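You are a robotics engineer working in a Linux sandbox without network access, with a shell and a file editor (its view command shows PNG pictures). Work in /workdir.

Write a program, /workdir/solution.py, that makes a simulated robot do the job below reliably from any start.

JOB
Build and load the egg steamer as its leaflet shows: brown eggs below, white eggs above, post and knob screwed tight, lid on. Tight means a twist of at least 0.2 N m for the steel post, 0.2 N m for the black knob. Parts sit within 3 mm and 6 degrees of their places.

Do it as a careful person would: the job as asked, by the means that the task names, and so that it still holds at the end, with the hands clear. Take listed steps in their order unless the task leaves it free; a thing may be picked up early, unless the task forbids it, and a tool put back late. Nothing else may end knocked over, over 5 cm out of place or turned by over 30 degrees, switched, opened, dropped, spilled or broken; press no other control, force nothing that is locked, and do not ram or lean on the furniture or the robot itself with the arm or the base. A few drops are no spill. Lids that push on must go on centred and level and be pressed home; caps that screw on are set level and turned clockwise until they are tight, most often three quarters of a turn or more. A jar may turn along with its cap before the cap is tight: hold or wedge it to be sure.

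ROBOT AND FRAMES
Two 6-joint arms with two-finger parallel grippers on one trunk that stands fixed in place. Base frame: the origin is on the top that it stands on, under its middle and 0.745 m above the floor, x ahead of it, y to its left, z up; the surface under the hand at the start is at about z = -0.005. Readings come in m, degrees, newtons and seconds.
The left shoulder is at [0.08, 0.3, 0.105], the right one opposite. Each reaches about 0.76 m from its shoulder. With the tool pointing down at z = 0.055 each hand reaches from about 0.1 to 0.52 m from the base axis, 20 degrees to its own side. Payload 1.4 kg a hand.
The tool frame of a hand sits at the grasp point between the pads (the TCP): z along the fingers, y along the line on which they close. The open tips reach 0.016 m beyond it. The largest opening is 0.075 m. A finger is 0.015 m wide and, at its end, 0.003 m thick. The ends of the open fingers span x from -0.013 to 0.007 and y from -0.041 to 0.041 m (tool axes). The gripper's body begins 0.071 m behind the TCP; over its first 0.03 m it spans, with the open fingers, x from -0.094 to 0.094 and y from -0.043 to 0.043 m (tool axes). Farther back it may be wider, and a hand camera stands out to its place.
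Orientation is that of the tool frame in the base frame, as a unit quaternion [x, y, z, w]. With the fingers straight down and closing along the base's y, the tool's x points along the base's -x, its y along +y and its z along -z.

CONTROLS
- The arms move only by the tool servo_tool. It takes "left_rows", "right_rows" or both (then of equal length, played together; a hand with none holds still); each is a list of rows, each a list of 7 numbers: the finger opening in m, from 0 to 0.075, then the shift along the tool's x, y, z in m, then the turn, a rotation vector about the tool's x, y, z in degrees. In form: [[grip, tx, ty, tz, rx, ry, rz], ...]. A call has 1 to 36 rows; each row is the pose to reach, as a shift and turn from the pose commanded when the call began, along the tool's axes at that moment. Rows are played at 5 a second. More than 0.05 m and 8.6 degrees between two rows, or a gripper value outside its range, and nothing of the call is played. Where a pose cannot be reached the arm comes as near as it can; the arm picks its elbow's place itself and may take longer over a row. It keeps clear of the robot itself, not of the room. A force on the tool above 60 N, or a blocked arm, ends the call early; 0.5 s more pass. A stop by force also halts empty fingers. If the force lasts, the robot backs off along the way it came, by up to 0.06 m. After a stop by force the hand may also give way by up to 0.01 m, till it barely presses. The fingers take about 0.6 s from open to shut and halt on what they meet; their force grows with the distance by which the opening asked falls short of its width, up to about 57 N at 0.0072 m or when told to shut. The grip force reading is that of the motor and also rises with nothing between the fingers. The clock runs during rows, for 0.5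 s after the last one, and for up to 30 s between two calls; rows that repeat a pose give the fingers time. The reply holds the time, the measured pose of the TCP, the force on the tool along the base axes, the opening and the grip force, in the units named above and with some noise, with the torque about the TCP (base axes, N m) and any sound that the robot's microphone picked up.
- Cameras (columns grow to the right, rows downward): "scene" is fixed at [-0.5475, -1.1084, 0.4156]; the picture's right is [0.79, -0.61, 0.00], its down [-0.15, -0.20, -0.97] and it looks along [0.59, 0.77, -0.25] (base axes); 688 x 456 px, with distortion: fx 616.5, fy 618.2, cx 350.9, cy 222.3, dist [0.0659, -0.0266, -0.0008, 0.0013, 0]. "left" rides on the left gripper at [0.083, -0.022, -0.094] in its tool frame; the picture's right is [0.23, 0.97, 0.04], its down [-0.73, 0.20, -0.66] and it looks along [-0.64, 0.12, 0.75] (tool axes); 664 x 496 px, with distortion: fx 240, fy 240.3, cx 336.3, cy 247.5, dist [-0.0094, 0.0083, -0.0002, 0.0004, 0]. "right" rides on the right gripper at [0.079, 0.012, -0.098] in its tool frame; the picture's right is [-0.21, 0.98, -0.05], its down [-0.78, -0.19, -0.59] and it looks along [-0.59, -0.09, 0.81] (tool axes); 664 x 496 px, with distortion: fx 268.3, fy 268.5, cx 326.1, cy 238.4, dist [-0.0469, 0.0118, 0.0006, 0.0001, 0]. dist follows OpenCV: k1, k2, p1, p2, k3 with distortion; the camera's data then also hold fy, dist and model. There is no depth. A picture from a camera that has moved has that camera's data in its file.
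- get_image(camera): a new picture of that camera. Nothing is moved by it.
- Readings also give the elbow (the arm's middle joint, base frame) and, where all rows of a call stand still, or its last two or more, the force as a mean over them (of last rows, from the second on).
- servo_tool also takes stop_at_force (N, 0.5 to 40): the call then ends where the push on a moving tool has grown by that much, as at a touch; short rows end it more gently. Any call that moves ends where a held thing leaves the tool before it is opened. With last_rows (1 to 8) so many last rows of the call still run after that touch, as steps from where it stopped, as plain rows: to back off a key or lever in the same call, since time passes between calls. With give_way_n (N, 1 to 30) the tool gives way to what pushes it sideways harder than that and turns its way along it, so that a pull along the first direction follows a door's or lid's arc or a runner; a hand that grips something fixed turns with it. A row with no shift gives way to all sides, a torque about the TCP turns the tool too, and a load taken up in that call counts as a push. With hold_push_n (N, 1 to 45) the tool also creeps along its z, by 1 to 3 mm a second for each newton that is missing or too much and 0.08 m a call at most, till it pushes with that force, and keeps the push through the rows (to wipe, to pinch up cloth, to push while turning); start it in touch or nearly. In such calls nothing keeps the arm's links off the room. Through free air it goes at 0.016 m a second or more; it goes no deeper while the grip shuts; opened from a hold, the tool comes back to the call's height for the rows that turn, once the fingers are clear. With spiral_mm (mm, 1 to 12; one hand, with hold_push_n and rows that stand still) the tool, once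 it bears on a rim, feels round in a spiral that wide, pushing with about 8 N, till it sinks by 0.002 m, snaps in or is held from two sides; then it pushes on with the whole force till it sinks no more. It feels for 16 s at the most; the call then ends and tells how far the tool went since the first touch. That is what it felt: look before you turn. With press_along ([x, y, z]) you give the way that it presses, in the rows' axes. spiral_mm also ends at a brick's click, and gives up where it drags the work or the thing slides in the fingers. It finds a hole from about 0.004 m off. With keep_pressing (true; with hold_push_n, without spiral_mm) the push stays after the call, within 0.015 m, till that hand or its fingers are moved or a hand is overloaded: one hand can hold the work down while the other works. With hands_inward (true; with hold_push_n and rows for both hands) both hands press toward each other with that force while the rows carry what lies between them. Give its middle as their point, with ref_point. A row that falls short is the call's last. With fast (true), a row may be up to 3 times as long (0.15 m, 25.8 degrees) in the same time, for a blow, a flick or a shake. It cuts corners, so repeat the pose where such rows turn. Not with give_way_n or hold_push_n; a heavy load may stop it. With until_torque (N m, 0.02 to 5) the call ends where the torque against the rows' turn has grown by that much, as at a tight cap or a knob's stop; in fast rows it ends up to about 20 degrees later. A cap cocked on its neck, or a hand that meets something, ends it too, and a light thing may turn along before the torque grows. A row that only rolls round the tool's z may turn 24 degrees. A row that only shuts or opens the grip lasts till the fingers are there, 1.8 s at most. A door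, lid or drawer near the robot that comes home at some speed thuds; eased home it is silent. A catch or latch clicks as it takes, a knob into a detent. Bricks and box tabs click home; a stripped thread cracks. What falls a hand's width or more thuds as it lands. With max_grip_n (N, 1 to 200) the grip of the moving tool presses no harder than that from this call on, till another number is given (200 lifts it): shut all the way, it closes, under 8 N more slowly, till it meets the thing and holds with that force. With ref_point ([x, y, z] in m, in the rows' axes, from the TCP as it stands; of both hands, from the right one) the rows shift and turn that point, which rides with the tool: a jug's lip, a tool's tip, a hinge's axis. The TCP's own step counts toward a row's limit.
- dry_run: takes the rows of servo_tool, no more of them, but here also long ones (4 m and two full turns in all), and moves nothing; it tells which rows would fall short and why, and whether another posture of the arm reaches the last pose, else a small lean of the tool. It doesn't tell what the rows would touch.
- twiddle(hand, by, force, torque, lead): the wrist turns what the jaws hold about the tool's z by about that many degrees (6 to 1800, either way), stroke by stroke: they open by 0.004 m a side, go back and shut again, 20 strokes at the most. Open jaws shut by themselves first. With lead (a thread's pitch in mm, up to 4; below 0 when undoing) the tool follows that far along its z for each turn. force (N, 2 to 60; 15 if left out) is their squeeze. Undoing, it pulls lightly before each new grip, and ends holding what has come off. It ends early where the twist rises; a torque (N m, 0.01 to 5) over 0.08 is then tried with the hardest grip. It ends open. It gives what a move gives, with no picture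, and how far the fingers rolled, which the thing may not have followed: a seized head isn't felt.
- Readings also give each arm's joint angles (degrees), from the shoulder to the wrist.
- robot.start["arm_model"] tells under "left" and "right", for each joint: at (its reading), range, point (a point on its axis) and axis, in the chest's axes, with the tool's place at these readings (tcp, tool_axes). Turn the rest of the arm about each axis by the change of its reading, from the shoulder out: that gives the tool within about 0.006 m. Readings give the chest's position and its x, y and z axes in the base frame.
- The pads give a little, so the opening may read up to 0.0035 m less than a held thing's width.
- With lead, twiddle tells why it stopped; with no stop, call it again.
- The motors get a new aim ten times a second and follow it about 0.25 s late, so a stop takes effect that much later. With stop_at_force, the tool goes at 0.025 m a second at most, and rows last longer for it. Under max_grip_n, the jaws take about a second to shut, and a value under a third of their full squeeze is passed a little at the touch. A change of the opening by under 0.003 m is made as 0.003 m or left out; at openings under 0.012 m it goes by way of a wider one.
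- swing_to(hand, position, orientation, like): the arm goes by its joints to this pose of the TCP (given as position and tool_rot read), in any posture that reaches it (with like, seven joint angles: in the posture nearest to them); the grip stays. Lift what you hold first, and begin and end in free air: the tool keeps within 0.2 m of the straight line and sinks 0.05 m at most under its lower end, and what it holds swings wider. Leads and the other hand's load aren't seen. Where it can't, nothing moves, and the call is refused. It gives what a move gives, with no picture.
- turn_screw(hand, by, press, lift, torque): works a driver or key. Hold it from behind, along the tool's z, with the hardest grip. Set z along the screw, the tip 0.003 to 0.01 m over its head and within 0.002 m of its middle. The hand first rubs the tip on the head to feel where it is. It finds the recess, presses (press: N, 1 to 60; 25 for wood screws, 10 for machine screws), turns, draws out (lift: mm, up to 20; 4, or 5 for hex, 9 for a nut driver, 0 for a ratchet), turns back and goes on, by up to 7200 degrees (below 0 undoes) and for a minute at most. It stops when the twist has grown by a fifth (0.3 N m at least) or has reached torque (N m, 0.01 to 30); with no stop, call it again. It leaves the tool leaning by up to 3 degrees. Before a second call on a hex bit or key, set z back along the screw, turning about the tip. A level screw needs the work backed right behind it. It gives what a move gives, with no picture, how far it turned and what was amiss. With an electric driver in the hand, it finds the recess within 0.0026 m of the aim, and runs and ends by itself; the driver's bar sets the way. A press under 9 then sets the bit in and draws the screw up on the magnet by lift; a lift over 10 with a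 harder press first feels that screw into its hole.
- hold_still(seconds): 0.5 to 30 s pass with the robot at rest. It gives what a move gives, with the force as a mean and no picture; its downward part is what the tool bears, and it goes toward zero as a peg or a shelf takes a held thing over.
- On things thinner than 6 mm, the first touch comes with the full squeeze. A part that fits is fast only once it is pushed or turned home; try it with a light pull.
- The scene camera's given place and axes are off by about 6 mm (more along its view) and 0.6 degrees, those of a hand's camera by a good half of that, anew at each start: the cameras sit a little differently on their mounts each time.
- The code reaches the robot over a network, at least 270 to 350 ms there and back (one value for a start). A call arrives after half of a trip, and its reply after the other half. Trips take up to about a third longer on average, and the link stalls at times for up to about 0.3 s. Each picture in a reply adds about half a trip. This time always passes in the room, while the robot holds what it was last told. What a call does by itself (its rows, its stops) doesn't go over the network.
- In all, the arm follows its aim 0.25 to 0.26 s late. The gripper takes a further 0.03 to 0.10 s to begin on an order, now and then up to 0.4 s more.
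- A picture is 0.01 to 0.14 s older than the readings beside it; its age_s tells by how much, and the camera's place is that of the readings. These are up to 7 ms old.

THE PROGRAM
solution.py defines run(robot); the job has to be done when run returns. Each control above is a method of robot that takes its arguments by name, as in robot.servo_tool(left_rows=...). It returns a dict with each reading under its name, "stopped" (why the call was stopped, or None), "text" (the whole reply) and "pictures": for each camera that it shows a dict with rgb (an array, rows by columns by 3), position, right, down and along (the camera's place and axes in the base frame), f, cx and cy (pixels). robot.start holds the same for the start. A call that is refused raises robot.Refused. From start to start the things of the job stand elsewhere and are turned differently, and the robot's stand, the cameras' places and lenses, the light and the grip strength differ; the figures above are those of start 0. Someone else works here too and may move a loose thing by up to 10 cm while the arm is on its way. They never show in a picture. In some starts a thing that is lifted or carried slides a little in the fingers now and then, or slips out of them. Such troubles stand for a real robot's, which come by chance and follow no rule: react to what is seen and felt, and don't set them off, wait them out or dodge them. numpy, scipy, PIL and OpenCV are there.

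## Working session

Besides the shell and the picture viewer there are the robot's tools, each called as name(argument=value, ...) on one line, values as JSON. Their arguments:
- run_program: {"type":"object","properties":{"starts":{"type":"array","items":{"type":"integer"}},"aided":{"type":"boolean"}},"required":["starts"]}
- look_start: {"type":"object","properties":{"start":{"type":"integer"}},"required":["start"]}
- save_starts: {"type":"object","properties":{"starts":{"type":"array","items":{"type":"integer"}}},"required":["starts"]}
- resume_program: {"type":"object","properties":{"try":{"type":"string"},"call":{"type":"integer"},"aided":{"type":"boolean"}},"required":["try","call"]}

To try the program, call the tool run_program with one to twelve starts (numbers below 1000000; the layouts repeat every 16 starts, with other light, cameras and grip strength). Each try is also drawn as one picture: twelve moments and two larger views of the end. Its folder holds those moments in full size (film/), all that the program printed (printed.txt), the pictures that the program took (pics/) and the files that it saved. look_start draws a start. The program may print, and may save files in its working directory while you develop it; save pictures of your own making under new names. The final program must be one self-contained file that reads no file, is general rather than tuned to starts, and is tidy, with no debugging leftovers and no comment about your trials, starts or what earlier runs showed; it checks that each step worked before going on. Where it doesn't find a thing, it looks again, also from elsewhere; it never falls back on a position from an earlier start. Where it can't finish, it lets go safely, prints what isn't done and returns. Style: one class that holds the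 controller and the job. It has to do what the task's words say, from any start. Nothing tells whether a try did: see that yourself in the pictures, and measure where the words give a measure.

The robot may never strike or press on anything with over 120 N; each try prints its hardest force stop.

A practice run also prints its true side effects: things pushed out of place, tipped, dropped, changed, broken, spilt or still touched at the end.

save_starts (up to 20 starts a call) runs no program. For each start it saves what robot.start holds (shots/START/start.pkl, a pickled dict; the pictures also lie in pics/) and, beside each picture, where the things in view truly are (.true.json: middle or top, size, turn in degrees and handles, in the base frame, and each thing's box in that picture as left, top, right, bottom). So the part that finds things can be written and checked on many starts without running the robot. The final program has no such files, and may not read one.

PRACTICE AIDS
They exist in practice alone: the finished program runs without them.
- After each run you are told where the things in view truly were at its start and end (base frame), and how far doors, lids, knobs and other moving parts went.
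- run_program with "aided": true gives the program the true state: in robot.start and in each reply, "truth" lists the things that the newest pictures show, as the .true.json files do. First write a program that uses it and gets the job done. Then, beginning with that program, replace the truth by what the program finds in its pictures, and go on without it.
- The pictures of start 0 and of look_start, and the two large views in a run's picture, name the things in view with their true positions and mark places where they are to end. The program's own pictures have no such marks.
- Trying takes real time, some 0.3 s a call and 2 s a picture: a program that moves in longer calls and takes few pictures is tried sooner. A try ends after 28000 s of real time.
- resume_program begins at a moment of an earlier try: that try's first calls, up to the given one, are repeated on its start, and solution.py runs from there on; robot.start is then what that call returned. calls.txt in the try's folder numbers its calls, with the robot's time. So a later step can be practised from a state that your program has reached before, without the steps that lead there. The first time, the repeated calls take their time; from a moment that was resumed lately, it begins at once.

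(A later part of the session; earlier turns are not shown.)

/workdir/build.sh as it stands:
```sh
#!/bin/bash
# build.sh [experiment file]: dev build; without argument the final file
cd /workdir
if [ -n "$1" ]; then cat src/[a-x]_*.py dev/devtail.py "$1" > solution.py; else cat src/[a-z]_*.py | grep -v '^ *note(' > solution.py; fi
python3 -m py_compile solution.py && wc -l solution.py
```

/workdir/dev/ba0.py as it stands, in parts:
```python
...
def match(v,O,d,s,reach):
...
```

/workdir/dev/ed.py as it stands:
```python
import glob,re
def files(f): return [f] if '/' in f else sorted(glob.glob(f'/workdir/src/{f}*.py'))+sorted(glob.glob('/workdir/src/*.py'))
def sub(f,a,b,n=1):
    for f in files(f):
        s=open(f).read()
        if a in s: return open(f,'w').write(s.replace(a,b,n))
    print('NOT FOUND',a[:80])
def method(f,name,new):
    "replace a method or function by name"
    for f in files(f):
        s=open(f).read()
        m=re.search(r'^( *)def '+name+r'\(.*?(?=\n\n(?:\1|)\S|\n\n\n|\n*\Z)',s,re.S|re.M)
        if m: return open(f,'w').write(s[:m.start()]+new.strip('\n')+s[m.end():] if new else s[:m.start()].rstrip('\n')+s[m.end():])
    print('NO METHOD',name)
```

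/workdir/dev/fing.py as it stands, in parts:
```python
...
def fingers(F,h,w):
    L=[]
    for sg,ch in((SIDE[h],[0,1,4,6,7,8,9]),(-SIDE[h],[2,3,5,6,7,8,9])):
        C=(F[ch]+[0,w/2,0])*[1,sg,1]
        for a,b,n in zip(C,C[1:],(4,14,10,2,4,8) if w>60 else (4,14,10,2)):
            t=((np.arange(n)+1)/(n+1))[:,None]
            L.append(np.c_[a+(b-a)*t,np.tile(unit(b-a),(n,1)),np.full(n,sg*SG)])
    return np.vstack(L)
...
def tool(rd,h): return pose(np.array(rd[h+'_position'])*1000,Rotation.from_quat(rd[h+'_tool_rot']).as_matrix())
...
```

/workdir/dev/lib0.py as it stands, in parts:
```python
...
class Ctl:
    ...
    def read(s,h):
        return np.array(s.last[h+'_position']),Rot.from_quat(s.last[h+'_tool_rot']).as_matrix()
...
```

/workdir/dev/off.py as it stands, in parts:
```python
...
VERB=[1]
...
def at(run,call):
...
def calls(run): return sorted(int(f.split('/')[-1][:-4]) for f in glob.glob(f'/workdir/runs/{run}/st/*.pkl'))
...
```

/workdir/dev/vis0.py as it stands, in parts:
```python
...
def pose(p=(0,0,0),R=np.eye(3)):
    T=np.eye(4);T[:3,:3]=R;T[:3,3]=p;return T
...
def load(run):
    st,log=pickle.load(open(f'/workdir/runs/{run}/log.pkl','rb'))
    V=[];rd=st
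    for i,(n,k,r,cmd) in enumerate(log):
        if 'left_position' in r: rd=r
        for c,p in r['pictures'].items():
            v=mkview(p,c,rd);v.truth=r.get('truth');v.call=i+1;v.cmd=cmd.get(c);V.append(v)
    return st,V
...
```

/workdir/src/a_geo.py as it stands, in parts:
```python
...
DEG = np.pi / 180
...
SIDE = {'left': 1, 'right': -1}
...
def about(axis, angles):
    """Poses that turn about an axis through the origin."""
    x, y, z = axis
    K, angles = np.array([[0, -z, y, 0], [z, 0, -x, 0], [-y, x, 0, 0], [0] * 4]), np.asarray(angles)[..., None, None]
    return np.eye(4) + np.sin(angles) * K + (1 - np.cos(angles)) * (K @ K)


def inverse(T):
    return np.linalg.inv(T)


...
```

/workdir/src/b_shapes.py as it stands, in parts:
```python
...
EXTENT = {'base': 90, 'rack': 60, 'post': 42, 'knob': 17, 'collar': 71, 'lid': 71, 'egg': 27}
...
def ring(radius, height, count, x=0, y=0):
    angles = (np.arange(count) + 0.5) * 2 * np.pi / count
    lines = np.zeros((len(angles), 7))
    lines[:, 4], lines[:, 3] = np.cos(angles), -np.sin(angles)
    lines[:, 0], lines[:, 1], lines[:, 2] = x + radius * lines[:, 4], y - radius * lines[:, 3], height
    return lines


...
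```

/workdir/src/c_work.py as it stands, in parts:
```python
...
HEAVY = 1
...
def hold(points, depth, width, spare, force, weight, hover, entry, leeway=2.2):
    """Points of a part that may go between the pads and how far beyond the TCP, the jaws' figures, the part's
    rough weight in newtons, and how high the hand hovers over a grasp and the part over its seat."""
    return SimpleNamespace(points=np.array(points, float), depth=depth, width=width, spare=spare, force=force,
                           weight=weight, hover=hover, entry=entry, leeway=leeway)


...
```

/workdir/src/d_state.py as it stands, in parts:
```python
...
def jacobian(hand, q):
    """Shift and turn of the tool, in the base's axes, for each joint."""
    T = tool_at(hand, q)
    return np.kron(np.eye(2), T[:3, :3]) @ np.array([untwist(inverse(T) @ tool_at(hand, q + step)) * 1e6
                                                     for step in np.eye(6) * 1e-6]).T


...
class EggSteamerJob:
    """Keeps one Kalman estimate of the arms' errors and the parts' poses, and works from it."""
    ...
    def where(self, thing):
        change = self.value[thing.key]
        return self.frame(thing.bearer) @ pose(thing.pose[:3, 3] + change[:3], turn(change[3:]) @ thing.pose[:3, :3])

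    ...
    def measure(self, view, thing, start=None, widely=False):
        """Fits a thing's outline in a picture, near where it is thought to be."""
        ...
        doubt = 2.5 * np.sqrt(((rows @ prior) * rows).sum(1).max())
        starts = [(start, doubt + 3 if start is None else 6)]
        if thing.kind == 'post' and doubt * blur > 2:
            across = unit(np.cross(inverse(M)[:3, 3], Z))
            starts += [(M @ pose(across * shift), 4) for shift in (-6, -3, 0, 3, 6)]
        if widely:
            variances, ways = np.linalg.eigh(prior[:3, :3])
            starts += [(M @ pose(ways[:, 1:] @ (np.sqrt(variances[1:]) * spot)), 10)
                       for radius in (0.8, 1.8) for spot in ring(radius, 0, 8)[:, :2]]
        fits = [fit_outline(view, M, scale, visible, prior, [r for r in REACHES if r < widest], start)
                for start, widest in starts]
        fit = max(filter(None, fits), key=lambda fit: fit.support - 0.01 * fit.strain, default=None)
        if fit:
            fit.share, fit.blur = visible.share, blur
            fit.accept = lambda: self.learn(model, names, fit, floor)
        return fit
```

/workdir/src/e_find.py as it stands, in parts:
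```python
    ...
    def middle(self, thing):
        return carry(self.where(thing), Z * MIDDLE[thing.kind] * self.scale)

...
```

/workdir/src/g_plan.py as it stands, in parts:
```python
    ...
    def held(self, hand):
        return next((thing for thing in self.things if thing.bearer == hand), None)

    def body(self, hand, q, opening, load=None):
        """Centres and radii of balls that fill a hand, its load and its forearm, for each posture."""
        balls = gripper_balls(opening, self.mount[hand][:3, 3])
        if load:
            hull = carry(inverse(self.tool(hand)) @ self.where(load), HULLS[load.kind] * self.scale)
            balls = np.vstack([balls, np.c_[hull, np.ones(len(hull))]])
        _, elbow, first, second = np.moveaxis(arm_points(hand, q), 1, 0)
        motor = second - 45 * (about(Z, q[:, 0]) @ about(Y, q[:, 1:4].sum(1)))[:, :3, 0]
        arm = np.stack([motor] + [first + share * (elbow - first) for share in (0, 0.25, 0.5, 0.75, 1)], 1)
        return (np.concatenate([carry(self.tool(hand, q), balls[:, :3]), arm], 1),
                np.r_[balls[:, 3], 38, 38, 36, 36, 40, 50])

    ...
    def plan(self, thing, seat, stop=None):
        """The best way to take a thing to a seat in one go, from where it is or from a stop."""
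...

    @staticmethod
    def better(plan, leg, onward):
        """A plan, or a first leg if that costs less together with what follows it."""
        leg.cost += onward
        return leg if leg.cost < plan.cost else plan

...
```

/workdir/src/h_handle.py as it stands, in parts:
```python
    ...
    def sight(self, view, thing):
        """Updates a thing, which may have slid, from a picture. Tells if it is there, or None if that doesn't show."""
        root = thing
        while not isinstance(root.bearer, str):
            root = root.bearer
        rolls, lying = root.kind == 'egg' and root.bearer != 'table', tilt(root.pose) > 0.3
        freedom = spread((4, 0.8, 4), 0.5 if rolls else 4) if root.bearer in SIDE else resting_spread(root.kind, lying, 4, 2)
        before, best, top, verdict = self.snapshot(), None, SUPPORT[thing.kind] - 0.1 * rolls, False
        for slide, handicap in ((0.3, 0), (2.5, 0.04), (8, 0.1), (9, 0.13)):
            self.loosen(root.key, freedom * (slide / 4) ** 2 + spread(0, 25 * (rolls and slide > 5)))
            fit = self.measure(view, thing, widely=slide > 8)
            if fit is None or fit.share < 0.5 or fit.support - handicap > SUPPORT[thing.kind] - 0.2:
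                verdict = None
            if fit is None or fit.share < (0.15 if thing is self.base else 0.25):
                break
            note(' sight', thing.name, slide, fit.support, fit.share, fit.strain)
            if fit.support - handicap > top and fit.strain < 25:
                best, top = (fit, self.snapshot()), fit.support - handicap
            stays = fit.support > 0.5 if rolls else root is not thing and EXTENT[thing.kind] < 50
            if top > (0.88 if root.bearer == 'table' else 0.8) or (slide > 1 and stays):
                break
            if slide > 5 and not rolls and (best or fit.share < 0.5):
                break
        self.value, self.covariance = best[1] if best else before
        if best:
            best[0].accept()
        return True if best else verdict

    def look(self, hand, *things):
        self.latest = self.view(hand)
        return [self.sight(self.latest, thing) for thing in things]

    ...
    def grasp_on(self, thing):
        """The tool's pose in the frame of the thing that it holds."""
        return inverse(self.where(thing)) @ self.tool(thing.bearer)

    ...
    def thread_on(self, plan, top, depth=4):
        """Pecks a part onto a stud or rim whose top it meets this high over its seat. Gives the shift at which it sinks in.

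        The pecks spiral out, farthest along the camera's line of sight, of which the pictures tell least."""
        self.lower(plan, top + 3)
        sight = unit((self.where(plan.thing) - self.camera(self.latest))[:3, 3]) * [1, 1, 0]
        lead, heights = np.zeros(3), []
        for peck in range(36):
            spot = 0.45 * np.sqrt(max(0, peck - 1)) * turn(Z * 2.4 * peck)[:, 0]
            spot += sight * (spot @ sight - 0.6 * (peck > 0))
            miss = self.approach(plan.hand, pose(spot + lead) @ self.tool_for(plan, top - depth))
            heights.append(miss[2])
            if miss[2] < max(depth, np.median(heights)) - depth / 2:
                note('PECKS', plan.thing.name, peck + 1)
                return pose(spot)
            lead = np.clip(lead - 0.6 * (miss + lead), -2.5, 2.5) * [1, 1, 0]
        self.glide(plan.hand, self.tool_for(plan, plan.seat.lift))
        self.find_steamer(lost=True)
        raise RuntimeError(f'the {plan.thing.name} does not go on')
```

```bash
cd /workdir/dev; export OMP_NUM_THREADS=1 OPENBLAS_NUM_THREADS=1; cat > t5.py <<'E'
exec(open('off.py').read())
import re
VERB[0]=0
for run in sorted(glob.glob('/workdir/runs/06[01]_*')+glob.glob('/workdir/runs/05[89]_*')):
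    L=open(run+'/notes.txt').read().splitlines();r=run.split('/')[-1];C=calls(r)
    for l in L:
        m=re.match(r'(\d+) PECKS (.*) (\d+)',l) or re.match(r'(\d+) TROUBLE the (.*) does not go on',l)
        if not m: continue
        end=int(m[1]);n=int(m[3]) if 'PECKS' in l else 36
        if n<3: continue
        if n==36: end=max(int(x.split()[0]) for x in L if re.match(r'\d+ approach',x) and int(x.split()[0])<end)
        call=max(c for c in C if c<end)
        d,c=pickle.load(open(f'{run}/st/%03d.pkl'%call,'rb'))[:2];j=EggSteamerJob.__new__(EggSteamerJob);j.__dict__=d
        t=j.held(c);J=jacobian(c,j.q[c]);lever=(j.where(t)-j.tool(c))[:3,3];D=J[:3]+np.cross(J[3:],lever,axis=0)
        print(r,m[2],n)
        for x in L:
            if re.match(r'\d+ approach',x) and end-n<=int(x.split()[0])<=min(end,end-n+8):
                a,dq=[np.array(s.split(),float) for s in re.findall(r'\[([^\]]*)\]',x)[:2]]
                print('    tcp',a,'origin',D@dq*DEG)
E
python3 t5.py
```

```text
058_start543 black knob 3
    tcp [ 0.24  0.03 -0.89] origin [ 0.    0.01 -0.86]
    tcp [1.02 1.05 2.5 ] origin [0.99 1.24 2.4 ]
    tcp [1.17 1.44 2.35] origin [1.27 1.62 2.25]
    tcp [ 0.76  1.03 -0.97] origin [ 0.77  1.22 -1.01]
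059_start515 steel post 6
    tcp [ 0.5   0.58 -0.82] origin [ 0.59  0.47 -0.84]
    tcp [-0.01  0.26  3.3 ] origin [-0.27  0.67  3.39]
    tcp [-0.85  0.68  3.19] origin [-1.07  1.1   3.32]
    tcp [-0.66 -0.17  2.47] origin [-0.9  -0.14  2.51]
    tcp [-0.08 -0.98  2.94] origin [-0.4  -0.85  3.  ]
    tcp [-0.33  0.47  3.16] origin [-0.69  0.9   3.29]
    tcp [-0.43 -0.61  1.76] origin [-0.44 -0.42  1.79]
059_start515 egg rack 3
    tcp [-0.21 -0.09 -0.21] origin [-0.26 -0.15 -0.26]
    tcp [0.98 1.43 4.55] origin [1.14 1.45 4.64]
    tcp [0.07 2.03 4.17] origin [0.3  1.93 4.3 ]
    tcp [ 1.09  1.63 -0.07] origin [ 1.26  1.45 -0.06]
059_start515 black knob 4
    tcp [-0.49  0.08 -0.63] origin [-0.56  0.17 -0.62]
    tcp [-0.62  2.34  3.81] origin [-0.4   2.39  3.89]
    tcp [-1.42 -0.11  3.93] origin [-1.3  -0.11  3.99]
    tcp [-1.51  0.53  3.33] origin [-1.44  0.51  3.34]
    tcp [-1.23  0.1   0.77] origin [-1.22 -0.06  0.68]
059_start519 steel post 3
    tcp [ 0.12  0.18 -0.06] origin [-0.07 -0.05 -0.06]
    tcp [1.22 1.28 4.08] origin [1.68 1.66 4.1 ]
    tcp [0.64 1.42 4.1 ] origin [1.29 1.99 4.12]
    tcp [0.39 0.25 0.14] origin [0.58 0.5  0.17]
059_start519 egg rack 4
    tcp [ 0.04 -0.35  1.17] origin [ 0.04 -0.45  1.12]
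    tcp [0.55 1.44 4.04] origin [0.78 1.67 3.95]
    tcp [-0.12  1.18  3.84] origin [0.13 1.27 3.81]
    tcp [1.67 0.47 2.76] origin [1.81 0.75 2.68]
    tcp [ 0.91 -0.04  0.08] origin [0.85 0.09 0.03]
059_start519 black knob 3
    tcp [ 0.17  0.46 -0.12] origin [ 0.24  0.36 -0.13]
    tcp [-0.4   0.2   3.49] origin [-0.31  0.27  3.47]
    tcp [-0.42  0.89  3.6 ] origin [-0.31  1.14  3.62]
    tcp [0.05 0.05 0.32] origin [0.09 0.18 0.3 ]
059_start520 steel post 3
    tcp [ 0.24  0.5  -0.77] origin [ 0.54  0.55 -0.66]
    tcp [-0.41  1.1   3.19] origin [-0.69  1.54  3.17]
    tcp [-0.11  0.67  3.16] origin [-0.47  1.    3.05]
    tcp [ 0.01 -0.57  0.71] origin [-0.15 -0.65  0.58]
059_start521 steel post 3
    tcp [-0.4  -0.42 -0.32] origin [-0.46 -0.41 -0.33]
    tcp [-0.28  0.51  4.03] origin [-0.36  0.82  4.16]
    tcp [-0.74  1.59  4.01] origin [-0.5   1.81  4.07]
    tcp [-0.46 -0.    0.12] origin [-0.47  0.04  0.14]
059_start521 black knob 3
    tcp [0.28 0.42 0.06] origin [ 0.28  0.42 -0.02]
    tcp [-0.62  1.19  4.41] origin [-0.53  1.32  4.72]
    tcp [-1.69  1.27  4.43] origin [-1.68  1.38  4.71]
    tcp [-0.51  0.84  1.85] origin [-0.49  0.92  2.  ]
060_start515 steel post 3
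    tcp [ 0.43  0.61 -1.48] origin [ 0.61  0.72 -1.48]
    tcp [-0.36  0.77  4.39] origin [-0.64  1.15  4.51]
    tcp [-1.16  0.59  4.26] origin [-1.51  0.82  4.35]
    tcp [-0.34 -0.6   1.74] origin [-0.64 -0.76  1.67]
060_start520 steel post 3
    tcp [ 0.19  0.38 -0.2 ] origin [ 0.17  0.3  -0.18]
    tcp [-0.16 -0.07  2.82] origin [-0.46  0.31  2.86]
    tcp [0.59 1.12 3.18] origin [0.7  1.35 3.34]
    tcp [0.46 0.65 0.94] origin [0.43 0.98 0.99]
060_start531 steel post 3
    tcp [ 0.4   0.06 -0.71] origin [ 0.26  0.1  -0.73]
    tcp [-0.61  1.29  2.91] origin [-0.63  1.85  3.09]
    tcp [0.13 2.46 2.85] origin [0.31 3.16 3.03]
    tcp [-0.19  0.87  0.55] origin [0.28 1.28 0.66]
060_start536 steel post 3
    tcp [0.02 0.08 0.35] origin [-0.05  0.03  0.27]
    tcp [-0.09  0.1   2.76] origin [-0.15  0.56  2.86]
    tcp [ 0.79 -0.75  2.12] origin [ 0.77 -0.45  2.13]
    tcp [ 1.4  -0.49  0.91] origin [ 1.53 -0.53  0.88]
061_start499 steel post 3
    tcp [ 0.54 -0.16  1.07] origin [ 0.45 -0.22  1.03]
    tcp [-0.15  1.51  3.55] origin [-0.03  2.09  3.73]
    tcp [-0.87  1.46  3.52] origin [-0.93  1.84  3.66]
    tcp [-0.67  0.66 -0.08] origin [-0.49  0.62 -0.08]
061_start520 glass lid 36
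    tcp [-2.22 -1.14  1.77] origin [-2.34 -1.37  1.73]
    tcp [1.3  0.83 4.58] origin [2.23 1.54 4.83]
    tcp [3.04 0.81 4.71] origin [4.07 1.47 4.95]
    tcp [2.42 1.19 4.85] origin [3.5  2.12 5.16]
    tcp [1.9  0.59 4.74] origin [3.02 1.45 5.09]
    tcp [2.81 1.04 4.73] origin [4.01 1.9  5.09]
    tcp [2.56 1.11 4.73] origin [3.79 2.1  5.1 ]
    tcp [3.58 0.55 4.46] origin [4.7  1.45 4.76]
    tcp [3.67 1.49 4.72] origin [4.58 2.29 4.95]
061_start520 glass lid 36
    tcp [ 0.06  1.02 -0.73] origin [ 0.17  0.77 -0.71]
    tcp [1.61 1.54 7.39] origin [2.9  3.19 7.74]
    tcp [1.76 2.65 7.21] origin [3.66 5.06 7.82]
    tcp [3.14 4.32 6.67] origin [4.69 7.12 7.17]
    tcp [1.32 3.18 6.75] origin [2.83 5.7  7.32]
    tcp [2.58 1.99 6.57] origin [3.93 4.18 7.06]
    tcp [2.1  2.02 6.7 ] origin [3.3  4.16 7.15]
    tcp [2.18 1.48 6.66] origin [3.49 3.42 7.06]
    tcp [2.81 2.29 6.58] origin [4.55 4.66 7.17]
061_start521 black knob 3
    tcp [1.18 0.65 0.39] origin [1.22 0.68 0.43]
    tcp [-0.09 -0.4   6.59] origin [ 0.09 -0.31  6.81]
    tcp [-0.08  1.69  6.94] origin [0.09 1.88 7.27]
    tcp [0.17 0.24 2.69] origin [0.28 0.28 2.79]
061_start531 steel post 3
    tcp [-0.14 -0.27  0.52] origin [ 0.14 -0.04  0.57]
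    tcp [0.65 0.68 3.88] origin [0.52 1.13 4.05]
    tcp [1.15 0.21 2.84] origin [0.64 0.15 2.88]
    tcp [ 1.32 -0.15  0.79] origin [ 1.19 -0.1   0.84]
061_start536 steel post 9
    tcp [ 0.2  -0.17 -0.8 ] origin [ 0.09 -0.14 -0.87]
    tcp [-0.25  1.43  3.61] origin [-0.43  1.9   3.77]
    tcp [-0.45  2.24  3.55] origin [-0.42  2.99  3.82]
    tcp [0.54 1.79 2.62] origin [0.72 2.33 2.91]
    tcp [0.31 2.04 3.23] origin [0.22 2.81 3.46]
    tcp [0.6  1.22 3.54] origin [0.76 1.78 3.87]
    tcp [0.48 0.46 3.32] origin [0.33 0.96 3.37]
    tcp [0.34 0.76 3.59] origin [0.29 0.94 3.68]
    tcp [1.14 0.38 3.65] origin [1.12 0.82 3.76]
```

```bash
cd /workdir; export OMP_NUM_THREADS=1 OPENBLAS_NUM_THREADS=1; PYTHONPATH=dev python3 - <<'E'
from ed import *
sub('d',"""                       for radius in (0.8, 1.8) for spot in ring(radius, 0, 8)[:, :2]]
""","""                       for radius in (0.8, 1.8) for spot in ring(radius, 0, 8)[:, :2]]
        if widely and self.bulky_load(thing):
            pads, slides = self.grasp_on(thing) @ pose(8 * Z), np.linspace(-5, 5, 5)
            starts += [(M @ pads @ pose((x, 0, z + 1)) @ about(Y, tip * DEG) @ inverse(pads), 6)
                       for x, z, tip in itertools.product(slides, slides, (-3.5, 0, 3.5))]
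""")
sub('g',"""    def body(self, hand, q, opening, load=None):""","""    @staticmethod
    def bulky_load(thing):
        return thing.bearer in list(SIDE) and EXTENT[thing.kind] > 50

    def body(self, hand, q, opening, load=None):""")
sub('h',"""            fit = self.measure(view, thing, widely=slide > 8)
""","""            fit = self.measure(view, thing, widely=slide > 8 or (1 < slide < 5 and top < 0.7 and self.bulky_load(thing)))
""")
sub('h',"""        for peck in range(36):
""","""        for peck in range(14 if plan.thing.hold.weight > HEAVY else 36):
            if peck % 8 == 3:
                self.look(plan.hand, plan.thing)
""")
sub('h',"""        The pecks spiral out, farthest along the camera's line of sight, of which the pictures tell least.\"\"\"""","""        The pecks spiral out, farthest along the camera's line of sight, of which the pictures tell least. Now and then
        it looks whether the part has slid in the fingers.\"\"\"""")
E
awk 'length>130' src/*.py | grep -v 'note(' ; cd dev; cat > t6.py <<'E'
exec(open('off.py').read())
for call in (1061,1063,1072,1128,1134,1190,1195):
    j,v=at('061_start520',call);v.cast=j.casts[v.camera]
    t=j.held('right');t0=time.time();r=j.sight(v,t)
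    print(call,r,j.middle(t),[o['centre'] for o in v.truth if o['name']==t.name],'%.1fs'%(time.time()-t0))
E
python3 t6.py
```

```text
 sight glass lid 0.30 0.75 0.72 0.04
 sight glass lid 2.50 0.75 0.72 0.02
 sight glass lid 8 0.75 0.72 0.01
1061 True [ 366.36 -346.7    63.47] [[0.366, -0.345, 0.065]] 0.1s
 sight glass lid 0.30 0.16 0.72 0.67
 sight glass lid 2.50 0.67 0.71 7.02
 sight glass lid 8 0.29 0.72 0.63
1063 True [ 228.77 -113.06  196.68] [[0.229, -0.111, 0.198]] 1.3s
 sight glass lid 0.30 0.16 0.64 0.56
 sight glass lid 2.50 0.77 0.57 4.58
 sight glass lid 8 0.36 0.61 1.25
1072 True [ 229.   -112.88  145.75] [[0.229, -0.109, 0.148]] 1.3s
 sight glass lid 0.30 0.25 0.70 9.85
 sight glass lid 2.50 0.64 0.70 3.22
 sight glass lid 8 0.47 0.69 0.16
1128 True [ 228.   -114.78  193.62] [[0.228, -0.113, 0.195]] 1.2s
 sight glass lid 0.30 0.16 0.61 1.47
 sight glass lid 2.50 0.74 0.57 3.16
 sight glass lid 8 0.74 0.57 0.29
1134 True [ 230.65 -111.24  143.58] [[0.23, -0.108, 0.145]] 1.3s
 sight glass lid 0.30 0.15 0.71 1.29
 sight glass lid 2.50 0.67 0.72 5.83
 sight glass lid 8 0.36 0.71 0.40
1190 True [ 229.84 -110.59  193.77] [[0.23, -0.108, 0.195]] 1.3s
 sight glass lid 0.30 0.78 0.59 0.19
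 sight glass lid 2.50 0.78 0.59 0.04
 sight glass lid 8 0.77 0.59 0.01
1195 True [ 230.29 -111.01  147.24] [[0.23, -0.108, 0.149]] 0.1s
```

```bash
cd /workdir; ./build.sh; python3 - <<'E'
import ast,re,collections
s=open('solution.py').read();t=ast.parse(s)
words=collections.Counter(re.findall(r'[A-Za-z_]\w*',s))
names=set()
for n in ast.walk(t):
    if isinstance(n,(ast.FunctionDef,ast.ClassDef)): names.add(n.name)
    if isinstance(n,ast.Name) and isinstance(n.ctx,ast.Store): names.add(n.id)
    if isinstance(n,ast.alias): names.add(n.asname or n.name)
    if isinstance(n,ast.Attribute) and isinstance(n.ctx,ast.Store): names.add(n.attr)
print('used once:',[n for n in names if words[n]<2])
for f in ast.walk(t):
    if isinstance(f,ast.FunctionDef):
        st={n.id for n in ast.walk(f) if isinstance(n,ast.Name) and isinstance(n.ctx,ast.Store)}|{a.arg for a in f.args.args}
        ld={n.id for n in ast.walk(f) if isinstance(n,ast.Name) and isinstance(n.ctx,ast.Load)}
        if st-ld-{'_','self'}: print(f.name,'unused',st-ld-{'_','self'})
import builtins
args={a.arg for n in ast.walk(t) if isinstance(n,ast.arguments) for a in n.args+n.kwonlyargs+[x for x in (n.vararg,n.kwarg) if x]}
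print('undefined',{n.id for n in ast.walk(t) if isinstance(n,ast.Name)}-names-args-set(dir(builtins)))
print('classes',[n.name for n in ast.walk(t) if isinstance(n,ast.ClassDef)],'long',sum(len(l)>130 for l in s.splitlines()))
E
grep -n -E 'open\(|pickle|truth|print\(|time\.' solution.py; grep -n '#' solution.py | grep -v -- '# ---'; sed -n 1,40p solution.py
```

```text
2170 solution.py
used once: ['__init__']
undefined set()
classes ['EggSteamerJob'] long 0
2153:                print(f'Trouble: {trouble}')
2166:        print('Not done: ' + ', '.join(step[0] for step in left) if left else 'The steamer is built and loaded.')
137:# rings: radius, height, points. flanks: radius and height at both ends, points. The others: radii, heights.
"""Builds and loads the egg steamer. Lengths are in mm and angles in radians unless named otherwise."""
import itertools
import re
import zlib
from types import SimpleNamespace

import cv2
import numpy as np
from scipy import ndimage
from scipy.optimize import linear_sum_assignment
from scipy.spatial.transform import Rotation

DEG = np.pi / 180
X, Y, Z = np.eye(3)
SIDE = {'left': 1, 'right': -1}
OTHER = {'left': 'right', 'right': 'left'}


# ---------------------------------------------------------------- poses and arm geometry

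def unit(v):
    return v / (np.linalg.norm(v, axis=-1, keepdims=True) + 1e-12)


def turn(vector):
    return cv2.Rodrigues(np.asarray(vector, float))[0]


def pose(place=(0, 0, 0), axes=np.eye(3)):
    T = np.zeros(np.shape(place)[:-1] + (4, 4))
    T[..., :3, :3], T[..., :3, 3], T[..., 3, 3] = axes, place, 1
    return T


def about(axis, angles):
    """Poses that turn about an axis through the origin."""
    x, y, z = axis
    K, angles = np.array([[0, -z, y, 0], [z, 0, -x, 0], [-y, x, 0, 0], [0] * 4]), np.asarray(angles)[..., None, None]
    return np.eye(4) + np.sin(angles) * K + (1 - np.cos(angles)) * (K @ K)
```

```bash
cd /workdir; cat src/e_find.py
```

```text
    # ------------------------------------------------------------ finding the parts

    def new_thing(self, name, T, covariance):
        kind = name.split()[-1]
        thing = SimpleNamespace(key=next(self.serial), name=name, kind=kind, hold=HOLDS.get(kind),
                                seat=None, doubts=0, studied=False, weight=0)
        self.put(thing, 'table', T, covariance)
        return thing

    def find_base(self, views):
        """Finds the red base with the arms' errors still unknown, and learns most of them from it."""
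        guesses = []
        for view in views:
            camera = self.camera(view)
            maps, sizes = sky_maps(view, camera), np.arange(0.86, 1.25, 0.035)
            scores = np.array([table_scores(maps, camera[:3, 3] - Z * self.table, 'base', [pose()], size, TABLE_GRID)[0]
                               for size in sizes])
            for cell in peaks(scores.max(0), 2):
                M = inverse(camera) @ pose((*TABLE_GRID[cell], self.table))
                M[:3, 3] /= sizes[scores[:, cell[0], cell[1]].argmax()]
                wall = redness(colours_at(view, carry(M, ring(66, 28, 36)[:, :3])))
                if (wall > 0.2).sum() > 5:
                    guesses.append((scores.max(0)[cell], view, M))
        base = None
        for _, view, M in sorted(guesses, key=lambda guess: -guess[0]):
            M[:3, 3] *= self.scale
            T = self.camera(view) @ M
            thing = base or self.new_thing('steamer base', pose((*T[:2, 3], self.table)), spread((30, 30, 0.05), 0.02))
            fit = self.measure(view, thing, pose(M[:3, 3], (inverse(self.camera(view)) @ self.where(thing))[:3, :3]))
            if fit and fit.support > 0.6 and fit.share > 0.5 and fit.strain < 30:
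                fit.accept()
                base = thing
            elif base is None:
                self.drop_unknown(thing.key)
        if base:
            base.pose = base.pose @ about(Z, self.handle_turn(views, base))
            self.things.append(base)
        return base

    def handle_turn(self, views, base):
        """How far the base's red handles are turned from where they were thought to be."""
        band, red = carry(self.where(base), ring(81, 26, 360)[:, :3] * self.scale), np.zeros(360)
        for view in views:
            camera = self.camera(view)
            pixels = project(view, carry(inverse(camera), band))
            eye = (inverse(self.where(base)) @ camera)[:3, 3] / self.scale
            far = 3 * ring(81, 26, 360)[:, :3] - 2 * eye
            shown = in_picture(view, pixels) & ~hidden(far, eye, [(0, 69, 0, 39)])
            red += shown * (np.clip(redness(sample(view.colour, pixels[None])[0] / view.cast), 0.05, 0.25) - 0.12) / (eye @ eye)
        match = ndimage.gaussian_filter1d(ndimage.uniform_filter1d(red[:180] + red[180:], 25, mode='wrap'), 3, mode='wrap')
        return wrap((match.argmax() + 0.5) * DEG, np.pi) if match.max() > 0 else 0.0

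    def score_table(self, views, kind, lying, spots):
        """Sums over the pictures how well a part fits at each spot; also gives its likeliest pose at a cell."""
        rests, total, layers = rest_poses(kind, lying), np.zeros(spots.shape[:2], np.float32), []
        for view in views:
            eye = view.mapped_from[:3, 3] - Z * self.table
            scores, choice = table_scores(view.maps, eye, kind, rests, self.scale, spots)
            scores *= np.minimum(1, 350 ** 2 / (((spots - eye[:2]) ** 2).sum(-1) + eye[2] ** 2))
            total += scores
            layers.append((scores.astype(np.float16), choice, eye))

        def pose_at(cell):
            _, choice, eye = max(layers, key=lambda layer: layer[0][cell])
            rest = about(Z, bearing(spots[cell] - eye[:2])) @ rests[choice[cell]]
            return pose(np.r_[spots[cell], self.table] + rest[:3, 3] * self.scale, rest[:3, :3])

        return cv2.GaussianBlur(total, (0, 0), 0.8), pose_at

    def map_edges(self, views):
        for view in views:
            view.mapped_from = self.camera(view)
            view.maps = sky_maps(view, view.mapped_from)

    def follow(self, views, thing, most=6, finely=False):
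        """Measures a thing in the nearest pictures that show it. Gives how sure they are of it, from 0 to 1."""
        place, weights, supports = self.where(thing)[:3, 3], [], []
        ranges = [np.linalg.norm(self.camera(view)[:3, 3] - place) for view in views]
        for i in np.argsort(ranges):
            fit = self.measure(views[i], thing) if ranges[i] < 700 and len(weights) < most else None
            if fit and fit.share > 0.35:
                if fit.support > SUPPORT[thing.kind] and fit.strain < 25:
                    fit.accept()
                weights.append(fit.share ** 2 / fit.blur)
                unlike = looks_like(views[i], fit.pose, fit.scale, thing.name) is False
                supports.append((fit.closeness if finely else fit.support) - 0.25 * unlike)
        best = np.argsort(-np.multiply(weights, np.power(supports, 3)))[:3]
        weights, supports = np.array(weights)[best], np.array(supports)[best]
        return (weights @ supports + 0.2 * (SUPPORT[thing.kind] - 0.25)) / (weights.sum() + 0.2)

    def middle(self, thing):
        return carry(self.where(thing), Z * MIDDLE[thing.kind] * self.scale)

    def taken(self, spot):
        return any(np.linalg.norm(self.middle(other)[:2] - spot) < min(EXTENT[other.kind], 65) * self.scale + 6
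                   for other in self.things if other.bearer == 'table')

    def try_out(self, views, name, T, lying):
        """How well the pictures bear out a part at this pose."""
        before = self.snapshot()
        merit = self.follow(views, self.new_thing(name, T, resting_spread(name.split()[-1], lying)), 4)
        self.value, self.covariance = before
        return merit

    def seek(self, views, name, count=1, spots=TABLE_GRID, leniency=0):
        """Adds the best matches of a named part in these pictures to the known things, and gives them."""
        kind, trials, found = name.split()[-1], [], []
        for lying in (False, True)[:1 + (kind in MAY_LIE)]:
            scores, pose_at = self.score_table(views, kind, lying, spots)
            tried, toppled = 0, lying and kind == 'egg'
            for cell in peaks(scores, 50):
                if tried > count + 2 or self.taken(spots[cell]):
                    continue
                T = pose_at(cell)
                votes = [looks_like(view, inverse(view.mapped_from) @ T, self.scale, name) for view in views
                         if apart(view.mapped_from, T) < 600]
                if votes.count(True) > 0.4 * votes.count(False):
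                    tried += 1
                    for guess in T @ about(X, [0, np.pi][:1 + toppled]):
                        merit = self.try_out(views, name, guess, lying) + 0.05 * scores[cell]
                        note(name, '%.2f%s' % (merit, spots[cell].astype(int)) + 'L' * lying) if merit > 0.4 else 0
                        if merit > SUPPORT[kind] + 0.09 * (kind == 'knob') - leniency:
                            trials.append((merit - 0.1 * toppled, spots[cell], guess, lying))
        for merit, spot, T, lying in sorted(trials, key=lambda trial: -trial[0]):
            if len(found) < count and not self.taken(spot):
                found.append(self.new_thing(name, T, resting_spread(kind, lying)))
                self.follow(views, found[-1])
                self.things.append(found[-1])
        return found

    def named(self, name):
        return [thing for thing in self.things if thing.name == name]

    def seek_missing(self, views):
        for names in (('egg rack', 'glass collar', 'brown egg'), KIT):
            self.map_edges(views)
            for name in names:
                if len(self.named(name)) < KIT[name]:
                    self.seek(views, name, KIT[name] - len(self.named(name)))

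    def map_clutter(self, views):
        """Gives every spot that shows neither bare table nor a part the height that something there may have."""
        floor = np.c_[TABLE_GRID.reshape(-1, 2), np.full(TABLE_GRID.size // 2, self.table)]
        bare, blue, seen = np.zeros((3, len(floor)))
        for view in views:
            camera = self.camera(view)
            points = carry(inverse(camera), floor)
            pixels = project(view, points)
            ranges = np.linalg.norm(points, axis=1)
            free = view.free.astype(np.uint8)
            for thing in self.things:
                hull = carry(inverse(camera) @ self.where(thing), HULLS[thing.kind] * self.scale * 1.04)
                if hull[:, 2].min() > 10:
                    cv2.fillConvexPoly(free, cv2.convexHull(project(view, hull).astype(np.int32)), 0)
            shown = np.flatnonzero(in_picture(SimpleNamespace(free=cv2.erode(free, np.ones((9, 9))) > 0), pixels)
                                   & (ranges < 750) & (points[:, 2] > 20))
            u, v = pixels[shown].round().astype(int).T
            colours = np.log(view.colour[v, u] / view.cast + 8)
            tints = colours - colours.mean(1, keepdims=True)
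            plain = cv2.blur(roughness(view), (5, 5))[v, u] < 1.6 * view.grain + 0.5
            near = plain & (floor[shown, 0] > 0) & (floor[shown, 0] < 500) & (np.abs(floor[shown, 1]) < 600)
            near &= tints[:, 2] - tints[:, 0] < 0.3
            if near.sum() > 1500:
                tints -= np.median(tints[near], 0)
                light = colours.mean(1) - np.median(colours[near].mean(1))
                weight = (300 / ranges[shown]) ** 4
                seen[shown] += weight
                bare[shown] += weight * (plain & (np.linalg.norm(tints, axis=1) < 0.09) & (np.abs(light) < 0.8))
                blue[shown] += weight * (tints[:, 2] - tints[:, 0] > 0.3)
        bare, blue, seen = ((votes > 0.35 * seen).reshape(TABLE_GRID.shape[:2]) for votes in (bare, blue, seen))
        ahead = TABLE_GRID[..., 0] > 480
        for thing in self.things:
            offsets, extent = TABLE_GRID - self.middle(thing)[:2], EXTENT[thing.kind] * self.scale + 12
            bare |= level(offsets) < extent
            ahead &= np.hypot(np.maximum(offsets[..., 0], 0), offsets[..., 1]) > extent
        disc = cv2.getStructuringElement(cv2.MORPH_ELLIPSE, (9, 9))
        tray = cv2.dilate(cv2.morphologyEx(blue.astype(np.uint8), cv2.MORPH_CLOSE, disc, iterations=2), disc)
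        tray = cv2.morphologyEx(tray, cv2.MORPH_OPEN, disc, iterations=4) > 0
        unknown = cv2.morphologyEx((~bare & ~tray).astype(np.uint8), cv2.MORPH_OPEN, disc)
        pots = np.minimum(7.5 * cv2.distanceTransform(unknown, cv2.DIST_L2, 3), 55)
        behind = np.maximum.accumulate(ahead & seen & ~bare & ~tray, 0)
        behind = ndimage.binary_opening(ndimage.binary_closing(behind, np.ones((1, 15))), np.ones((1, 50)))
        boards = 7 * np.cumsum(ndimage.binary_dilation(behind, np.ones((9, 9))) & ahead, 0)
        return np.max([pots, 19 * tray, np.minimum(boards, 280)], 0)
```

```bash
cd /workdir; cp solution.py dev/final_v3.py; md5sum solution.py
```

```text
4b4224b9827bc015d9d83e3d6d1c2c5a  solution.py
```

run_program(starts=[608,609,610,611,612,613])

```text
start 608: the program ran to its end; ended at 1861 s after 758 calls; force stops 0; side effects: none; picture: runs/062_start608/film.png
truly, at the start (base frame, m): steamer base middle [0.257, -0.12, 0.024], turned -97.0 degrees; egg rack middle [-0.031, -0.42, 0.003], turned 178.0 degrees; glass collar middle [0.385, -0.366, 0.033], turned 71.0 degrees; egg rack middle [0.489, 0.176, 0.003], turned 0.0 degrees; glass lid middle [0.412, -0.139, 0.034], turned -102.0 degrees; brown egg middle [0.289, 0.192, 0.029], turned -137.0 degrees; brown egg middle [0.132, -0.06, 0.022], turned -162.0 degrees; brown egg middle [0.354, 0.253, 0.022], turned 16.0 degrees; white egg middle [0.43, 0.058, 0.022], turned -68.0 degrees; white egg middle [0.135, 0.083, 0.022], turned 117.0 degrees; white egg middle [0.476, -0.052, 0.022], turned 20.0 degrees; steel post middle [0.336, -0.491, 0.005], turned 71.0 degrees; black knob middle [0.251, -0.423, 0.008], turned -108.0 degrees; egg holder middle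 [0.309, 0.12, 0.004], turned -102.0 degrees; egg steamer leaflet middle [0.637, -0.219, 0.126], turned -102.0 degrees; bamboo turntable middle [0.316, -0.667, 0.012], turned -140.0 degrees
truly, at the end (base frame, m): glass collar middle [0.266, -0.119, 0.064], turned 83.0 degrees; egg rack middle [0.264, -0.12, 0.102], turned -51.0 degrees; glass lid middle [0.266, -0.119, 0.134], turned -116.0 degrees; brown egg middle [0.242, -0.148, 0.048], turned -62.0 degrees; white egg middle [0.259, -0.085, 0.114], turned -98.0 degrees; white egg middle [0.298, -0.133, 0.114], turned 18.0 degrees; white egg middle [0.236, -0.143, 0.114], turned 40.0 degrees; black knob middle [0.265, -0.12, 0.122], turned -80.0 degrees; yellow topping pot middle [0.16, -0.565, 0.02], turned 71.0 degrees; red topping pot middle [0.076, -0.626, 0.02], turned 129.0 degrees; purple topping pot middle [0.15, -0.635, 0.02], turned 113.0 degrees; green topping pot middle [0.041, -0.716, 0.02], turned 125.0 degrees; bamboo turntable middle [0.316, -0.667, 0.012], turned -140.0 degrees; blue topping pot middle [0.15, -0.77, 0.02], turned 76.0 degrees
The steamer is built and loaded.

start 609: the program ran to its end; ended at 1860 s after 780 calls; force stops 0; side effects: none; picture: runs/062_start609/film.png
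truly, at the start (base frame, m): steamer base middle [0.244, -0.176, 0.028], turned 5.0 degrees; egg rack middle [0.298, -0.374, 0.004], turned -89.0 degrees; glass collar middle [0.492, -0.154, 0.038], turned 82.0 degrees; egg rack middle [0.454, 0.02, 0.004], turned -90.0 degrees; glass lid middle [0.473, -0.389, 0.039], turned 89.0 degrees; brown egg middle [0.104, 0.091, 0.026], turned -149.0 degrees; brown egg middle [0.131, -0.06, 0.026], turned 70.0 degrees; brown egg middle [0.158, 0.013, 0.026], turned 176.0 degrees; white egg middle [0.488, 0.156, 0.026], turned 115.0 degrees; white egg middle [0.373, 0.252, 0.026], turned 48.0 degrees; white egg middle [0.181, 0.118, 0.026], turned -113.0 degrees; steel post middle [0.241, -0.527, 0.006], turned 135.0 degrees; black knob middle [0.39, -0.527, 0.01], turned 54.0 degrees; egg holder middle [0.292, 0.077, 0.005], turned -88.0 degrees; egg steamer leaflet middle [0.685, -0.158, 0.126], turned -88.0 degrees; purple topping pot middle [0.341, -0.643, 0.021], turned 118.0 degrees
truly, at the end (base frame, m): steamer base middle [0.244, -0.176, 0.028], turned 4.0 degrees; egg rack middle [0.244, -0.177, 0.04], turned -57.0 degrees; glass collar middle [0.243, -0.176, 0.073], turned 80.0 degrees; egg rack middle [0.243, -0.177, 0.114], turned -69.0 degrees; glass lid middle [0.243, -0.175, 0.15], turned 127.0 degrees; brown egg middle [0.28, -0.195, 0.054], turned 111.0 degrees; brown egg middle [0.21, -0.199, 0.054], turned 114.0 degrees; brown egg middle [0.242, -0.137, 0.054], turned 175.0 degrees; white egg middle [0.249, -0.137, 0.128], turned 68.0 degrees; white egg middle [0.274, -0.202, 0.128], turned -20.0 degrees; white egg middle [0.205, -0.191, 0.128], turned -132.0 degrees; steel post middle [0.244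, -0.176, 0.091], turned -147.0 degrees; black knob middle [0.244, -0.176, 0.136], turned 137.0 degrees; yellow topping pot middle [0.231, -0.613, 0.021], turned 81.0 degrees; purple topping pot middle [0.341, -0.643, 0.021], turned 118.0 degrees; red topping pot middle [0.261, -0.753, 0.021], turned 121.0 degrees
The steamer is built and loaded.

start 610: the program ran to its end; ended at 2004 s after 853 calls; force stops 0; side effects: none; picture: runs/062_start610/film.png
truly, at the start (base frame, m): steamer base middle [0.278, 0.126, 0.028], turned -117.0 degrees; egg rack middle [0.158, -0.081, 0.007], turned 179.0 degrees; glass collar middle [0.483, -0.19, 0.038], turned 110.0 degrees; egg rack middle [0.448, 0.32, 0.007], turned 169.0 degrees; glass lid middle [0.469, 0.134, 0.039], turned -175.0 degrees; brown egg middle [0.197, 0.308, 0.027], turned 178.0 degrees; brown egg middle [0.426, 0.469, 0.027], turned 158.0 degrees; brown egg middle [0.138, 0.193, 0.027], turned 17.0 degrees; white egg middle [0.248, 0.533, 0.027], turned -159.0 degrees; white egg middle [0.318, 0.382, 0.033], turned -96.0 degrees; steel post middle [0.246, -0.234, 0.009], turned 99.0 degrees; black knob middle [0.097, 0.001, 0.012], turned -34.0 degrees; purple topping pot middle [0.345, -0.342, 0.025], turned 107.0 degrees; egg holder middle [0.285, 0.38, 0.008], turned -86.0 degrees; red topping pot middle [0.308, -0.434, 0.025], turned 81.0 degrees; bamboo turntable middle [0.466, -0.477, 0.017], turned -96.0 degrees
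truly, at the end (base frame, m): steamer base middle [0.278, 0.127, 0.028], turned -118.0 degrees; egg rack middle [0.278, 0.127, 0.107], turned -126.0 degrees; glass collar middle [0.28, 0.126, 0.069], turned -101.0 degrees; egg rack middle [0.278, 0.126, 0.04], turned 123.0 degrees; glass lid middle [0.28, 0.127, 0.14], turned -165.0 degrees; brown egg middle [0.28, 0.09, 0.052], turned -44.0 degrees; white egg middle [0.274, 0.09, 0.12], turned 58.0 degrees; white egg middle [0.248, 0.149, 0.12], turned -173.0 degrees; white egg middle [0.311, 0.141, 0.12], turned -13.0 degrees; black knob middle [0.278, 0.127, 0.127], turned -25.0 degrees; yellow topping pot middle [0.198, -0.343, 0.025], turned 67.0 degrees; green topping pot middle [0.213, -0.539, 0.025], turned 53.0 degrees; red topping pot middle [0.308, -0.434, 0.025], turned 81.0 degrees; egg holder middle [0.285, 0.38, 0.008], turned -86.0 degrees; blue topping pot middle [0.32, -0.526, 0.025], turned 36.0 degrees; purple topping pot middle [0.345, -0.342, 0.025], turned 107.0 degrees
Trouble: the right hand was stopped: stopped in row 10 (right hand): the held thing left the tool; the commanded pose is now the measured one
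The steamer is built and loaded.

start 611: the program ran to its end; ended at 2290 s after 900 calls; force stops 0; side effects: none; picture: runs/062_start611/film.png
truly, at the start (base frame, m): steamer base middle [0.212, -0.042, 0.022], turned -42.0 degrees; egg rack middle [0.25, -0.307, 0.001], turned -88.0 degrees; glass collar middle [0.459, -0.336, 0.032], turned 69.0 degrees; egg rack middle [0.484, 0.066, 0.001], turned 16.0 degrees; glass lid middle [0.45, -0.113, 0.033], turned -178.0 degrees; brown egg middle [0.325, 0.311, 0.021], turned 76.0 degrees; brown egg middle [0.485, 0.223, 0.021], turned -109.0 degrees; brown egg middle [0.345, 0.081, 0.027], turned 18.0 degrees; white egg middle [0.123, -0.238, 0.015], turned -176.0 degrees; white egg middle [0.196, 0.147, 0.021], turned 179.0 degrees; white egg middle [0.278, 0.086, 0.027], turned 158.0 degrees; steel post middle [0.263, -0.467, 0.003], turned -53.0 degrees; black knob middle [0.203, -0.163, 0.006], turned 110.0 degrees; egg holder middle [0.316, 0.151, 0.002], turned -94.0 degrees; purple topping pot middle [0.294, -0.563, 0.019], turned 125.0 degrees; yellow topping pot middle [0.208, -0.511, 0.019], turned 35.0 degrees
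truly, at the end (base frame, m): steamer base middle [0.212, -0.041, 0.022], turned -43.0 degrees; egg rack middle [0.213, -0.041, 0.034], turned -38.0 degrees; glass collar middle [0.212, -0.042, 0.063], turned 124.0 degrees; egg rack middle [0.212, -0.041, 0.101], turned -49.0 degrees; glass lid middle [0.213, -0.041, 0.134], turned -142.0 degrees; brown egg middle [0.191, -0.07, 0.047], turned -33.0 degrees; brown egg middle [0.25, -0.046, 0.046], turned -89.0 degrees; brown egg middle [0.199, -0.007, 0.046], turned -48.0 degrees; white egg middle [0.247, -0.054, 0.114], turned 165.0 degrees; white egg middle [0.184, -0.065, 0.114], turned 175.0 degrees; white egg middle [0.206, -0.005, 0.114], turned 128.0 degrees; steel post middle [0.212, -0.041, 0.08], turned 109.0 degrees; black knob middle [0.212, -0.041, 0.121], turned -23.0 degrees; yellow topping pot middle [0.208, -0.511, 0.019], turned 35.0 degrees; purple topping pot middle [0.294, -0.563, 0.019], turned 125.0 degrees; red topping pot middle [0.212, -0.674, 0.019], turned 58.0 degrees
The steamer is built and loaded.

start 612: the program ran to its end; ended at 1841 s after 734 calls; force stops 0; side effects: none; picture: runs/062_start612/film.png
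truly, at the start (base frame, m): steamer base middle [0.318, -0.086, 0.031], turned -75.0 degrees; egg rack middle [0.348, -0.307, 0.008], turned -171.0 degrees; glass collar middle [0.49, -0.08, 0.041], turned 115.0 degrees; egg rack middle [0.439, 0.177, 0.008], turned -157.0 degrees; glass lid middle [0.536, -0.315, 0.042], turned -167.0 degrees; brown egg middle [0.083, 0.114, 0.029], turned -104.0 degrees; brown egg middle [0.124, -0.034, 0.029], turned 128.0 degrees; brown egg middle [0.182, 0.347, 0.029], turned 149.0 degrees; white egg middle [0.283, 0.241, 0.036], turned 123.0 degrees; white egg middle [0.438, 0.324, 0.029], turned -154.0 degrees; white egg middle [0.172, 0.05, 0.029], turned 179.0 degrees; steel post middle [0.173, -0.206, 0.01], turned -69.0 degrees; egg holder middle [0.259, 0.164, 0.009], turned -81.0 degrees; yellow topping pot middle [0.385, -0.518, 0.025], turned 102.0 degrees; purple topping pot middle [0.443, -0.601, 0.025], turned 67.0 degrees; bamboo turntable middle [0.591, -0.582, 0.015], turned -81.0 degrees
truly, at the end (base frame, m): steamer base middle [0.318, -0.086, 0.031], turned -76.0 degrees; egg rack middle [0.319, -0.086, 0.043], turned -137.0 degrees; glass collar middle [0.318, -0.085, 0.075], turned 138.0 degrees; egg rack middle [0.318, -0.086, 0.115], turned -146.0 degrees; glass lid middle [0.318, -0.084, 0.15], turned -125.0 degrees; brown egg middle [0.308, -0.124, 0.056], turned -147.0 degrees; brown egg middle [0.357, -0.077, 0.057], turned 81.0 degrees; brown egg middle [0.292, -0.058, 0.057], turned -135.0 degrees; white egg middle [0.357, -0.083, 0.129], turned 178.0 degrees; white egg middle [0.296, -0.054, 0.129], turned 175.0 degrees; white egg middle [0.301, -0.121, 0.128], turned 164.0 degrees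; steel post middle [0.318, -0.086, 0.093], turned -10.0 degrees; black knob middle [0.318, -0.086, 0.137], turned 15.0 degrees; yellow topping pot middle [0.385, -0.518, 0.025], turned 102.0 degrees; red topping pot middle [0.331, -0.647, 0.025], turned 78.0 degrees; egg holder middle [0.259, 0.164, 0.009], turned -81.0 degrees
The steamer is built and loaded.

start 613: the program ran to its end; ended at 2095 s after 904 calls; force stops 0; side effects: none; picture: runs/062_start613/film.png
truly, at the start (base frame, m): steamer base middle [0.279, -0.112, 0.027], turned -88.0 degrees; egg rack middle [0.231, -0.353, 0.005], turned 8.0 degrees; glass collar middle [0.506, -0.292, 0.036], turned 70.0 degrees; egg rack middle [0.458, 0.06, 0.005], turned 49.0 degrees; glass lid middle [0.481, -0.131, 0.038], turned 84.0 degrees; brown egg middle [0.427, 0.206, 0.025], turned -101.0 degrees; brown egg middle [0.024, 0.139, 0.025], turned 172.0 degrees; brown egg middle [0.186, -0.166, 0.025], turned 67.0 degrees; white egg middle [0.32, 0.289, 0.025], turned 139.0 degrees; white egg middle [0.139, 0.021, 0.025], turned -168.0 degrees; white egg middle [0.109, -0.065, 0.025], turned 100.0 degrees; steel post middle [0.376, -0.297, 0.007], turned -27.0 degrees; black knob middle [0.546, -0.438, 0.01], turned 3.0 degrees; egg holder middle [0.271, 0.122, 0.006], turned -88.0 degrees; yellow topping pot middle [0.294, -0.557, 0.022], turned 103.0 degrees; purple topping pot middle [0.42, -0.595, 0.022], turned 101.0 degrees
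truly, at the end (base frame, m): steamer base middle [0.279, -0.112, 0.027], turned -89.0 degrees; egg rack middle [0.279, -0.113, 0.039], turned 90.0 degrees; glass collar middle [0.279, -0.112, 0.069], turned 117.0 degrees; egg rack middle [0.279, -0.112, 0.107], turned 77.0 degrees; glass lid middle [0.28, -0.113, 0.141], turned 85.0 degrees; brown egg middle [0.26, -0.081, 0.051], turned -55.0 degrees; brown egg middle [0.26, -0.146, 0.051], turned 108.0 degrees; brown egg middle [0.316, -0.113, 0.051], turned 34.0 degrees; white egg middle [0.268, -0.077, 0.12], turned 125.0 degrees; white egg middle [0.316, -0.121, 0.12], turned 97.0 degrees; white egg middle [0.254, -0.14, 0.12], turned 15.0 degrees; steel post middle [0.279, -0.112, 0.086], turned 90.0 degrees; black knob middle [0.279, -0.112, 0.128], turned -64.0 degrees; yellow topping pot middle [0.294, -0.557, 0.022], turned 103.0 degrees; red topping pot middle [0.266, -0.672, 0.022], turned 72.0 degrees; purple topping pot middle [0.42, -0.595, 0.022], turned 101.0 degrees
The steamer is built and loaded.
```

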